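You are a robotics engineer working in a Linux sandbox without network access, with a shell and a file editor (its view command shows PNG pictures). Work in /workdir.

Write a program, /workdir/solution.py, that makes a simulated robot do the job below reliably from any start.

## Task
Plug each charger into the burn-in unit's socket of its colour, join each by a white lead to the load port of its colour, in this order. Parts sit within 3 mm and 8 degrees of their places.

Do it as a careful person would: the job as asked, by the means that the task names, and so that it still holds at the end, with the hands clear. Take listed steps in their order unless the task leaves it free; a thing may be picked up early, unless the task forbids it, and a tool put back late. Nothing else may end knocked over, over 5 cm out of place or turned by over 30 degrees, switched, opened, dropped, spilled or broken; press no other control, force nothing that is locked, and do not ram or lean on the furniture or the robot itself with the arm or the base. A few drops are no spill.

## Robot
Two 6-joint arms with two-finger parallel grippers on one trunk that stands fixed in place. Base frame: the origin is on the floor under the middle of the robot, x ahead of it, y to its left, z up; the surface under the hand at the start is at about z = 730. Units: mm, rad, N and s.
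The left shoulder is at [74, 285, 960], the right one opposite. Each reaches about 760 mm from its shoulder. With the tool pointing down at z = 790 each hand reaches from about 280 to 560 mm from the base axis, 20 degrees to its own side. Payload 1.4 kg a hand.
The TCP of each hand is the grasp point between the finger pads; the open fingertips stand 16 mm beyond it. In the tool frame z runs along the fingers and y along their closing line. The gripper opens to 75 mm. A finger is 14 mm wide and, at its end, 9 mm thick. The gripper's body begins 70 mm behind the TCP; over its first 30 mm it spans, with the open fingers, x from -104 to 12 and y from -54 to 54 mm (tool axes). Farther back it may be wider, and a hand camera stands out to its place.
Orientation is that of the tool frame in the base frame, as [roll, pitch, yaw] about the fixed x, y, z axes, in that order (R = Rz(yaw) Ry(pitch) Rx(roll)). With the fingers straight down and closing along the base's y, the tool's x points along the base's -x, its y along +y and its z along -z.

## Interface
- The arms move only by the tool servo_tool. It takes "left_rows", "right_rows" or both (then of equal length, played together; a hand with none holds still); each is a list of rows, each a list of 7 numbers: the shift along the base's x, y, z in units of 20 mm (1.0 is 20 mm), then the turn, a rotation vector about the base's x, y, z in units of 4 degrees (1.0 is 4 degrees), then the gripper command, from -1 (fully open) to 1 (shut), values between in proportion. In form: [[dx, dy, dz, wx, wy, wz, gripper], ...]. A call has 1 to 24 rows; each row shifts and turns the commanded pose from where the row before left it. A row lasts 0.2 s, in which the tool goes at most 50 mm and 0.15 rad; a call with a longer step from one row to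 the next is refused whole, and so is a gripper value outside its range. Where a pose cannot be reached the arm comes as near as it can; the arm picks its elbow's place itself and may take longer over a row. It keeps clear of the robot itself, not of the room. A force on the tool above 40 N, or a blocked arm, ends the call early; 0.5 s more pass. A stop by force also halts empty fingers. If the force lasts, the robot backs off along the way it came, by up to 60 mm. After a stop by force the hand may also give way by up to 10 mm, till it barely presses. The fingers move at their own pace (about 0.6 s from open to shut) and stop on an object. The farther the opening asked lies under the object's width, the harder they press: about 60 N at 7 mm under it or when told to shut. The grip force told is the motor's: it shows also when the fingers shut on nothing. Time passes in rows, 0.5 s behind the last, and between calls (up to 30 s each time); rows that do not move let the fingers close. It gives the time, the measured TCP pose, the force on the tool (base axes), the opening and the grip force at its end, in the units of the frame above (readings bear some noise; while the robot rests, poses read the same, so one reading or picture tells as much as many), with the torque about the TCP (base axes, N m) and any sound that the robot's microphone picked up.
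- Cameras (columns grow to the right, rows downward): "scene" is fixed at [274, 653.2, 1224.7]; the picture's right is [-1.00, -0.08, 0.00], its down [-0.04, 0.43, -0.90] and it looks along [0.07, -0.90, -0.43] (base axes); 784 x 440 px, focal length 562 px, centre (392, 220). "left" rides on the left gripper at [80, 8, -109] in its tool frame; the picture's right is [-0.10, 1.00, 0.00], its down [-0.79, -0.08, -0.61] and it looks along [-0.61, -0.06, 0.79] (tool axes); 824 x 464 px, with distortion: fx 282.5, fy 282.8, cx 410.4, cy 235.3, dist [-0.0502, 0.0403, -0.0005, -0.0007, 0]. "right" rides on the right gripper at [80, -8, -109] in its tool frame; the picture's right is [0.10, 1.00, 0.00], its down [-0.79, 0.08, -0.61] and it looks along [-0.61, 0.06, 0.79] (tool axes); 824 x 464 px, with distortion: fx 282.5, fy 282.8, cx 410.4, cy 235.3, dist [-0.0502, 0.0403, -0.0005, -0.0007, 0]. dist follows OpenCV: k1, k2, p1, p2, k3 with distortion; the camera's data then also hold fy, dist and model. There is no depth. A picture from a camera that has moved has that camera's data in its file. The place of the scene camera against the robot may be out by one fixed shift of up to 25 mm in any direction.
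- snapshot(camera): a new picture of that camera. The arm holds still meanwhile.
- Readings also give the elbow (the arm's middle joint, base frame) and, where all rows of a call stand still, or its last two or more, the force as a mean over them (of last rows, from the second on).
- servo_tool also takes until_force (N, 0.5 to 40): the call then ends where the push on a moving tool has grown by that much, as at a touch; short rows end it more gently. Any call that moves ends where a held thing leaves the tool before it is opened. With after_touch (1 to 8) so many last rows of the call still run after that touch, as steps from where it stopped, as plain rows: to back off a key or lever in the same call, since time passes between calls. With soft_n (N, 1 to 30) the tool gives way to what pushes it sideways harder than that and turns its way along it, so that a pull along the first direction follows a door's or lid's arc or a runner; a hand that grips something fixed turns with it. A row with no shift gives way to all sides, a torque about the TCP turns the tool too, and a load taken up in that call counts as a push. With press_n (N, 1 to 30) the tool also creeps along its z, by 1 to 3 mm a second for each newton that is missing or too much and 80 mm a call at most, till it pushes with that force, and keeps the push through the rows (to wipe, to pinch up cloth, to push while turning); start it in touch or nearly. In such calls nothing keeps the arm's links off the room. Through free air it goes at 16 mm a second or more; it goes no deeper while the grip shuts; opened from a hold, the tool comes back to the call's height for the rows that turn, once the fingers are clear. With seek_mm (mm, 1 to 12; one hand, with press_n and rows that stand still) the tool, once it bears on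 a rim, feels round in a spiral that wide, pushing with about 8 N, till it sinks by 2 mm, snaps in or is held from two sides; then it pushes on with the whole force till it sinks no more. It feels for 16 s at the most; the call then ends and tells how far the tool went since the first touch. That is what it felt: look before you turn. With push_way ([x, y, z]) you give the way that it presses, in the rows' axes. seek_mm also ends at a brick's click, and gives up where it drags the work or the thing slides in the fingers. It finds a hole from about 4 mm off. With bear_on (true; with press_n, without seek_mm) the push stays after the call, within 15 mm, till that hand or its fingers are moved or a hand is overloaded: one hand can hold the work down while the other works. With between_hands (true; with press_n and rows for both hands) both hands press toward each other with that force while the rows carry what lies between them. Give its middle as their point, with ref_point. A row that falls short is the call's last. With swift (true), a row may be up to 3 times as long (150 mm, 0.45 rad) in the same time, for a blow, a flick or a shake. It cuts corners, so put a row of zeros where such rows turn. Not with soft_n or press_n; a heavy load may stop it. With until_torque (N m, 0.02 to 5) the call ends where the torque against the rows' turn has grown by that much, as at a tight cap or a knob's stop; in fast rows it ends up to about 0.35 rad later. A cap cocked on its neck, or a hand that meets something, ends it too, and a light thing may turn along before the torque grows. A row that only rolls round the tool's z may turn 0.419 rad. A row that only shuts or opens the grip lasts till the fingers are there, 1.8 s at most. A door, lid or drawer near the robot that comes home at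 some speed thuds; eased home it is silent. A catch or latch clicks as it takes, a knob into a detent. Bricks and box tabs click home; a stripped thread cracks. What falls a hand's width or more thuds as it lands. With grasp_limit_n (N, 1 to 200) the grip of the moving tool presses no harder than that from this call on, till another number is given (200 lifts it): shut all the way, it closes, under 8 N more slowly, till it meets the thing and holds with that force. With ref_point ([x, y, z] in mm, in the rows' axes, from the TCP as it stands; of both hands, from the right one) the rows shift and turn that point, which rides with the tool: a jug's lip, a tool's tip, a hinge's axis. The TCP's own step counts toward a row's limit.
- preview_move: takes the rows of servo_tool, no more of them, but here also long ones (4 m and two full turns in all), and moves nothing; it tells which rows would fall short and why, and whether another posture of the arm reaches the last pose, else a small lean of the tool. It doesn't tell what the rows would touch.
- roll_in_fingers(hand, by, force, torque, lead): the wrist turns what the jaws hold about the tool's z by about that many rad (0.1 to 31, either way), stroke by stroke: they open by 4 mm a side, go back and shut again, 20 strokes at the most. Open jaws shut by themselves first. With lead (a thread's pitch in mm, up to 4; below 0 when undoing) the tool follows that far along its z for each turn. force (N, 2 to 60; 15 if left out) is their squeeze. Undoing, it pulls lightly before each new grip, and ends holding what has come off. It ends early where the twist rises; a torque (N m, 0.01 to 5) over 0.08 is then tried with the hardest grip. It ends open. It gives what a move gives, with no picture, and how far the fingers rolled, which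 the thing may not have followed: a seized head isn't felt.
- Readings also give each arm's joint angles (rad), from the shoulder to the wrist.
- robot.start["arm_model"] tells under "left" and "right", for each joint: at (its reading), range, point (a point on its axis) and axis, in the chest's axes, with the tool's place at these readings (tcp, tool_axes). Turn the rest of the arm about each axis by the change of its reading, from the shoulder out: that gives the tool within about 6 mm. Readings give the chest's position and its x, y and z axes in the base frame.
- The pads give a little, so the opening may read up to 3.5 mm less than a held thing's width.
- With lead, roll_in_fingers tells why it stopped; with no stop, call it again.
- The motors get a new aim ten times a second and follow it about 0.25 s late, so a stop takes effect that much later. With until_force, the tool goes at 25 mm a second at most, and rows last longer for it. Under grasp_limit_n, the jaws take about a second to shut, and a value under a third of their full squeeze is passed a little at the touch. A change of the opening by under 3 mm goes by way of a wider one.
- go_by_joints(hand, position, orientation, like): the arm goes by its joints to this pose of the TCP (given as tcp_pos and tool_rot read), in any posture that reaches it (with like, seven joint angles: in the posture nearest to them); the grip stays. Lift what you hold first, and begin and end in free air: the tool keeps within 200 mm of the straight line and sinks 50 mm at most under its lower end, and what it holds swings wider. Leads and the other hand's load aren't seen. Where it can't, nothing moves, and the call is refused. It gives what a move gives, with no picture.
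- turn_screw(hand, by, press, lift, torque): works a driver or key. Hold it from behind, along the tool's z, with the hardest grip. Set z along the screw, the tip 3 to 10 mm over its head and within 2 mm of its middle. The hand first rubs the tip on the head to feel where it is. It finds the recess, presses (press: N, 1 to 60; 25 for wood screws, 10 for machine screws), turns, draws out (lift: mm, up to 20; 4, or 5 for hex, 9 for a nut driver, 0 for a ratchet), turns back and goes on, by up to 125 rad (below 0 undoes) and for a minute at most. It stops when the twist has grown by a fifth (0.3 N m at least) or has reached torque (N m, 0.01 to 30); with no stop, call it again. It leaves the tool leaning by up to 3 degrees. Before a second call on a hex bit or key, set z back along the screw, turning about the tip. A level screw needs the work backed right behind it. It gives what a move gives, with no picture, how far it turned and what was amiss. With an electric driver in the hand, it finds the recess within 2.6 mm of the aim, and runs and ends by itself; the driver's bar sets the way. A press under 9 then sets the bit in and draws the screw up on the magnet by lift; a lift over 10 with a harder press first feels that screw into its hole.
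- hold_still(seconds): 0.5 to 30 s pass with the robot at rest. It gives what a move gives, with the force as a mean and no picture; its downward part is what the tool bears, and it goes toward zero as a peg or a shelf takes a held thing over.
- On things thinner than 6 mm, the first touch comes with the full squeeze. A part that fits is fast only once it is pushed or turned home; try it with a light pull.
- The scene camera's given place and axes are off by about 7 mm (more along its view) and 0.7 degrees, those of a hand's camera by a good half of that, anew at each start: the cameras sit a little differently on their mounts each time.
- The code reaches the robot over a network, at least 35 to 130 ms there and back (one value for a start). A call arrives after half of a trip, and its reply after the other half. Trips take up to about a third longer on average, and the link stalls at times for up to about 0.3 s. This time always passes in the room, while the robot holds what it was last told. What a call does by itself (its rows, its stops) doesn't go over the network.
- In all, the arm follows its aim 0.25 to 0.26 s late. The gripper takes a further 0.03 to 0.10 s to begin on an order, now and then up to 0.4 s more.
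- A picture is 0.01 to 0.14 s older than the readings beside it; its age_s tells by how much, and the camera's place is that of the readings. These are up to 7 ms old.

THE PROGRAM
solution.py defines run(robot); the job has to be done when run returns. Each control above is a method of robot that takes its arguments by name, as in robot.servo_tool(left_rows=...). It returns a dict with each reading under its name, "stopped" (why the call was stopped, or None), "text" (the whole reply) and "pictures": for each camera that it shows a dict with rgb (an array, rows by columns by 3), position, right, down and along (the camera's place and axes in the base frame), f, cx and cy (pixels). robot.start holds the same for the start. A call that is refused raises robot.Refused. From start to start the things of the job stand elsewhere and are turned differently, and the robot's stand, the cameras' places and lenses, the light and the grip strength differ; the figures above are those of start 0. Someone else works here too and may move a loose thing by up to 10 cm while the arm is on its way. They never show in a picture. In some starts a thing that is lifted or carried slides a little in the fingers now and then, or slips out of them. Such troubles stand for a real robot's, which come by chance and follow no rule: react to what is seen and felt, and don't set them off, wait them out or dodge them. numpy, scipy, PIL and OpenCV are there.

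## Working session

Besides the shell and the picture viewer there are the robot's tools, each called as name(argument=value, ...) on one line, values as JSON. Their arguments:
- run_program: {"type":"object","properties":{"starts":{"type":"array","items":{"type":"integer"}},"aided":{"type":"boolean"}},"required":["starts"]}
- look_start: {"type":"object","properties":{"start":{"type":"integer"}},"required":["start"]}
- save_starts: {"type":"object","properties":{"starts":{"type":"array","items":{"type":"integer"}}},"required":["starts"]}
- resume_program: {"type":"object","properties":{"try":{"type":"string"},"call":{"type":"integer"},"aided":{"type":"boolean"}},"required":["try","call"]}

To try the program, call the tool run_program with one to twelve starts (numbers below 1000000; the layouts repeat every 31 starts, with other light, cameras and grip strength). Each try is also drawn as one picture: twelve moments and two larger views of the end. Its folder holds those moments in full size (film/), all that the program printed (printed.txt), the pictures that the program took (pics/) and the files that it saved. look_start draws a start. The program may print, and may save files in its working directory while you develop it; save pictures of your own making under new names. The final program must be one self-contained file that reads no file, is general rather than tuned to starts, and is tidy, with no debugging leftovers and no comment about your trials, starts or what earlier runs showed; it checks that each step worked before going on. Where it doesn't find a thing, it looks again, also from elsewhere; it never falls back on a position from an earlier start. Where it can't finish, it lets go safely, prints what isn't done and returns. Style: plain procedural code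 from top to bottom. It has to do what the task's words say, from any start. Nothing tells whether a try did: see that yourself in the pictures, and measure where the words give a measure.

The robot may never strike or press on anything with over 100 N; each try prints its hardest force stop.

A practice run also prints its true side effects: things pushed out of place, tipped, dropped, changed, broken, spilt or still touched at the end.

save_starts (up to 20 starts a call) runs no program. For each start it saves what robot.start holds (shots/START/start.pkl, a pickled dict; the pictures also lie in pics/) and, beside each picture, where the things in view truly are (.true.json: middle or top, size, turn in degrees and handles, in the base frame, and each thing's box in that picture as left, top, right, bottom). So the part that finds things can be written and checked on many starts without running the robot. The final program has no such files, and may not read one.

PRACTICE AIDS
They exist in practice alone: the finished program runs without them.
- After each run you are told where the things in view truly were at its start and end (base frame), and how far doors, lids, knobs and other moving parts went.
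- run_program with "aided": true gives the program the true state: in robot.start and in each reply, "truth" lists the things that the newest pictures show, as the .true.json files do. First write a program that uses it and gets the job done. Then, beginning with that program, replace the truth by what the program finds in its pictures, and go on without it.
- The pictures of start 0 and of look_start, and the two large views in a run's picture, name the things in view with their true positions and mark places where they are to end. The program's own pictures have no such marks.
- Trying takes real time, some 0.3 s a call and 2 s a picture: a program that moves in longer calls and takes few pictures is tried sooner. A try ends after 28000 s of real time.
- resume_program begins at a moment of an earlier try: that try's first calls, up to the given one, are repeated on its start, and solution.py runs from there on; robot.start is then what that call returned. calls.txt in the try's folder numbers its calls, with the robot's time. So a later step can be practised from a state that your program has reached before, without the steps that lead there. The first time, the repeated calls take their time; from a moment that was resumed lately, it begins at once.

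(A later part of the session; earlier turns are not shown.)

View /workdir/dev/z62.png

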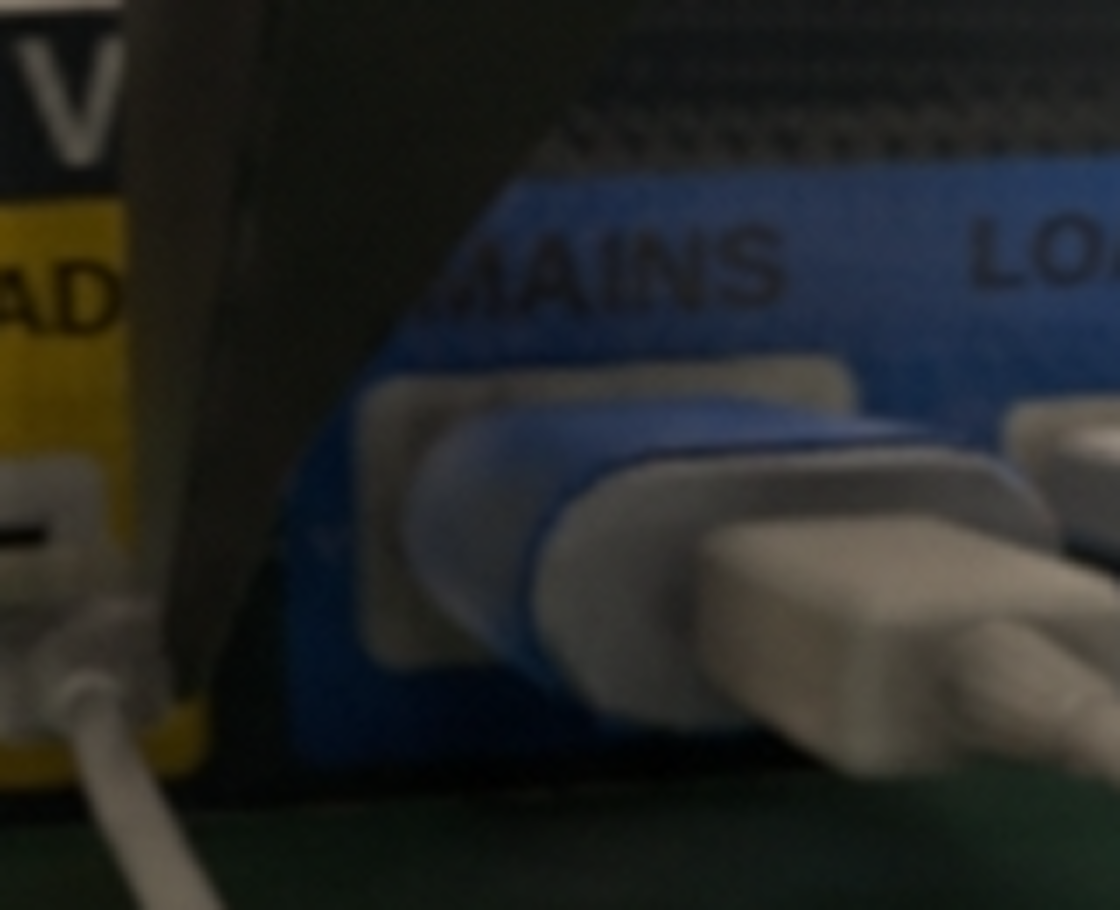

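View /workdir/dev/m.png

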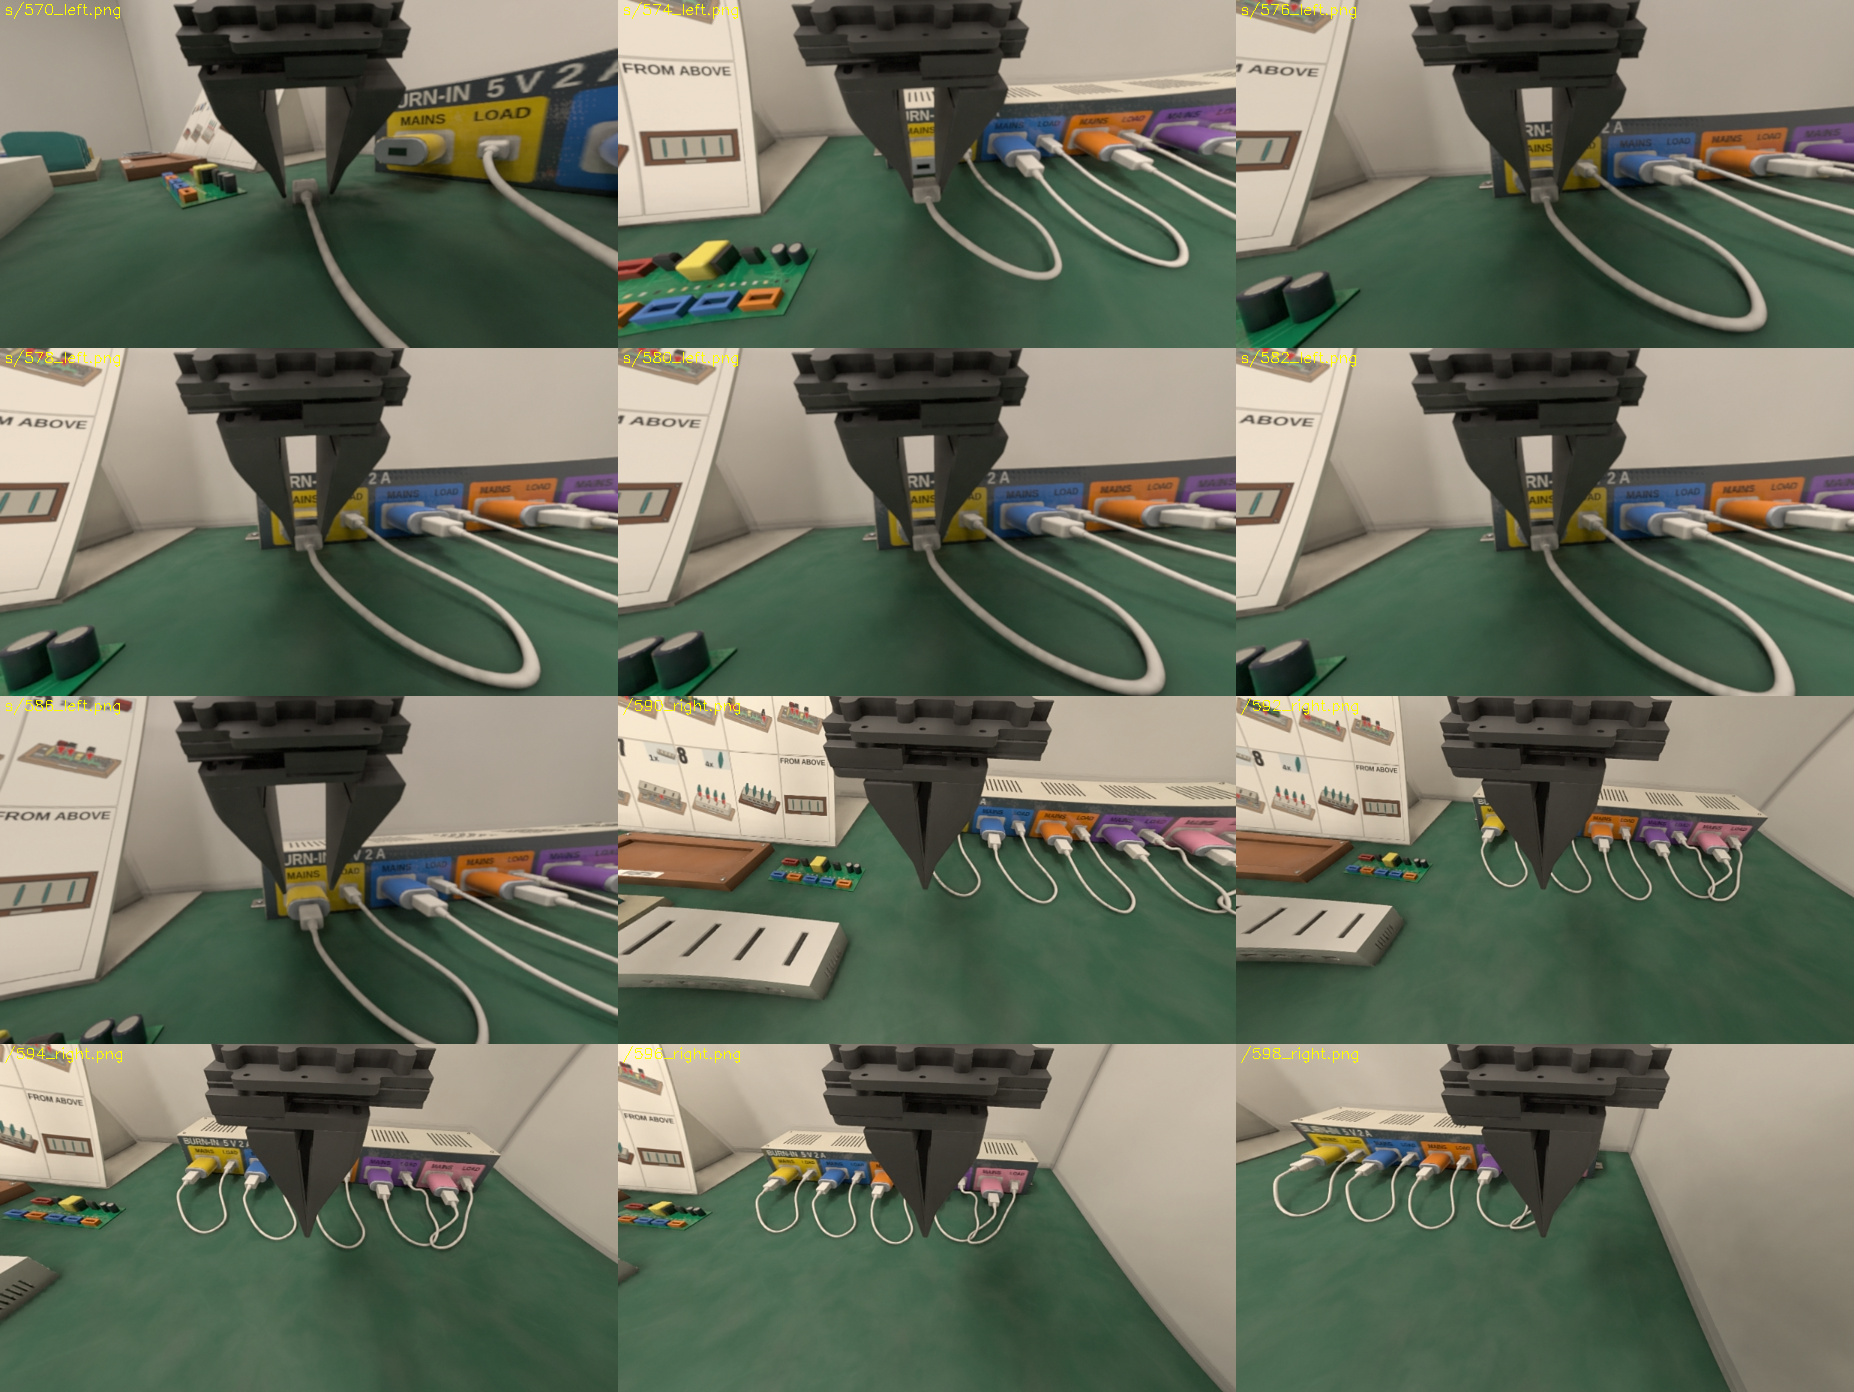

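View /workdir/runs/026_start62/film.png

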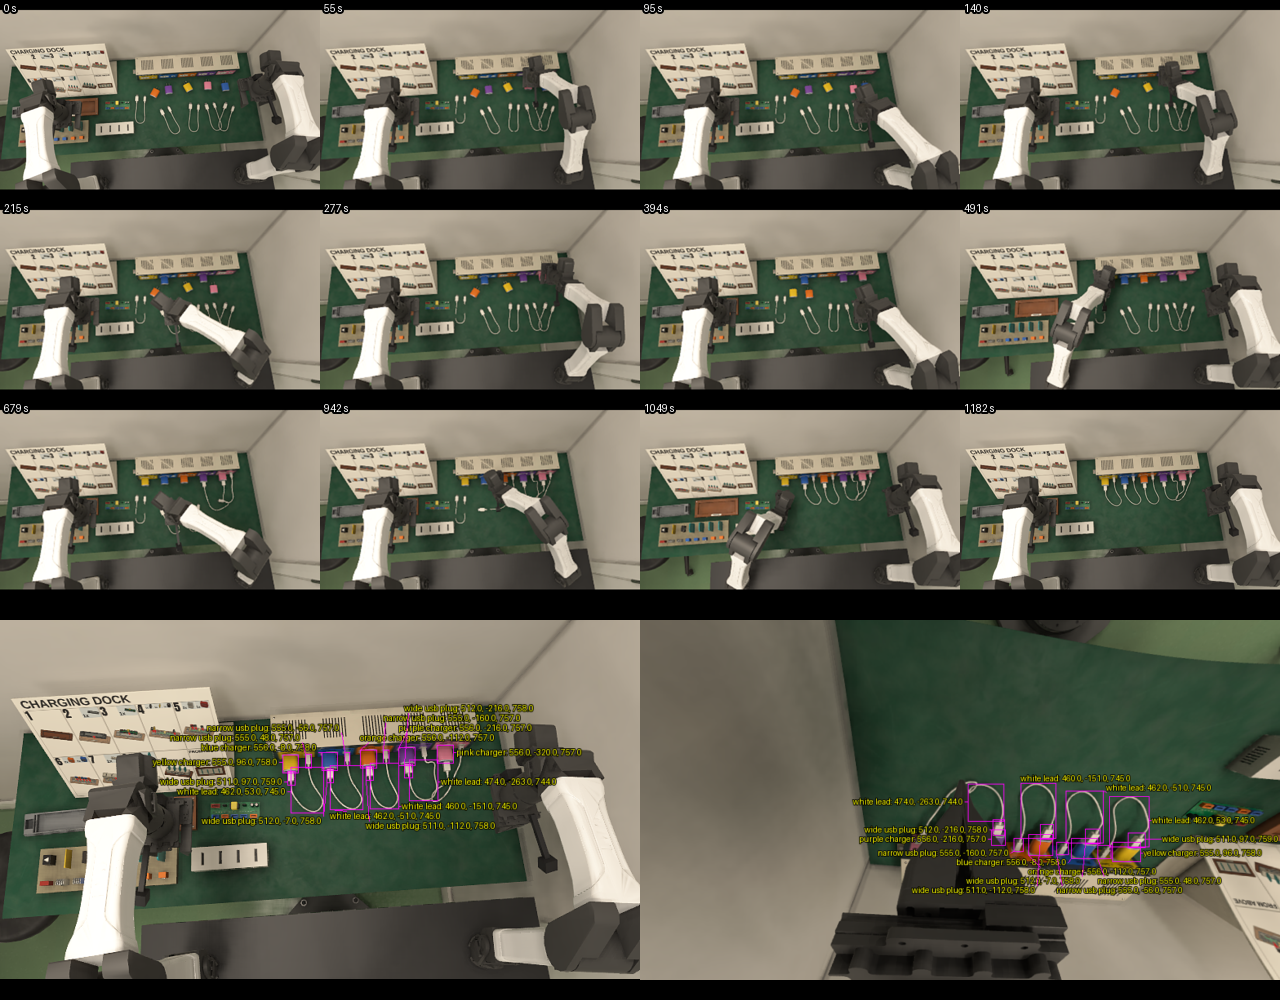

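```bash
cd /workdir && python - <<'E'
import cv2,numpy as np
d='runs/026_start62/pics/'
out=[]
for n,(x0,y0) in (('592',(540,150)),('594',(480,150))):
    i=cv2.imread(d+n+'_right.png'); i=(255*(i/255.)**0.75).astype('u1')[::-1,::-1]
    out.append(cv2.resize(i[y0:y0+140,x0:x0+170],None,fx=5,fy=5,interpolation=cv2.INTER_CUBIC))
cv2.imwrite('dev/z62.png',np.hstack(out))
E
```

```text
(no output)
```

View /workdir/dev/z62.png

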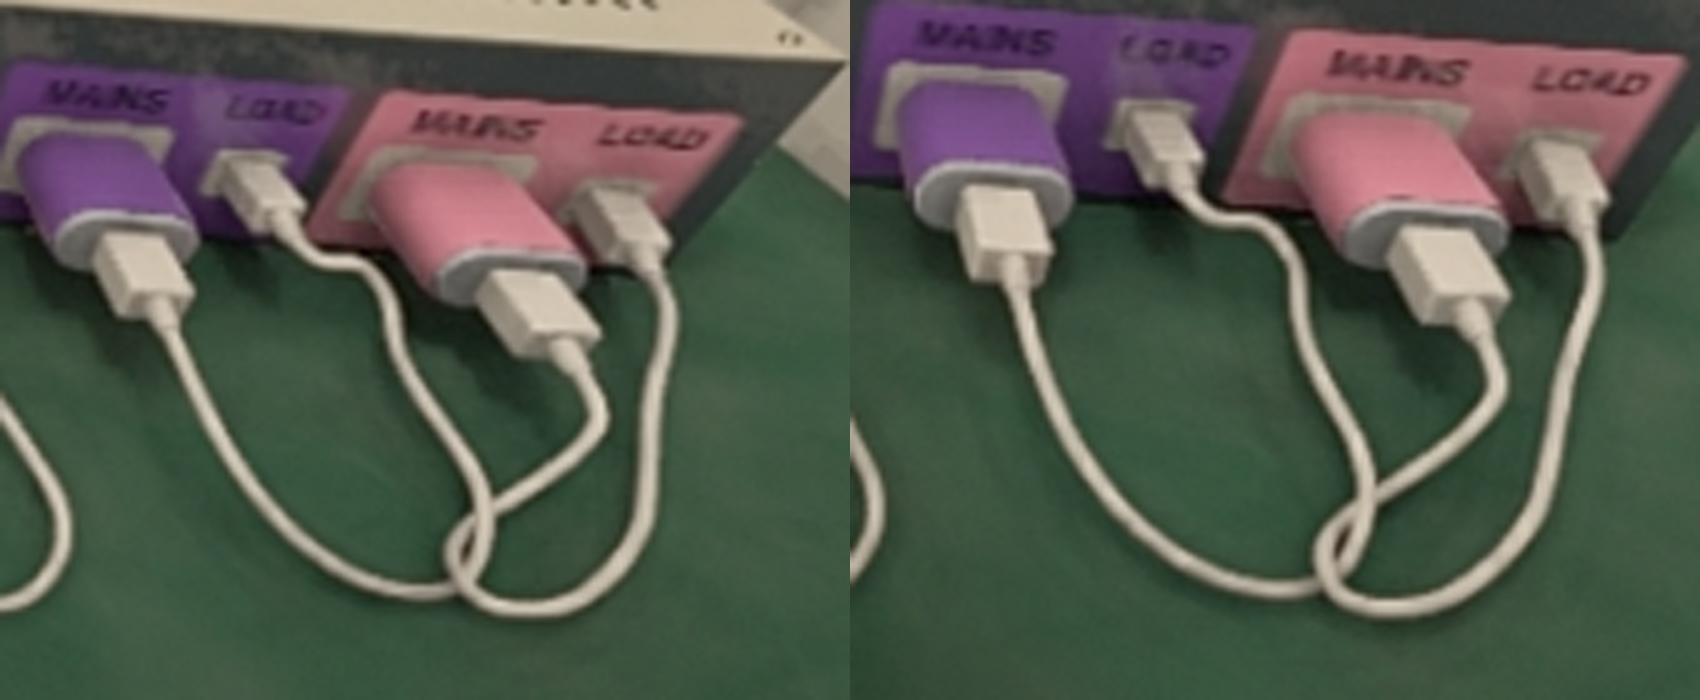

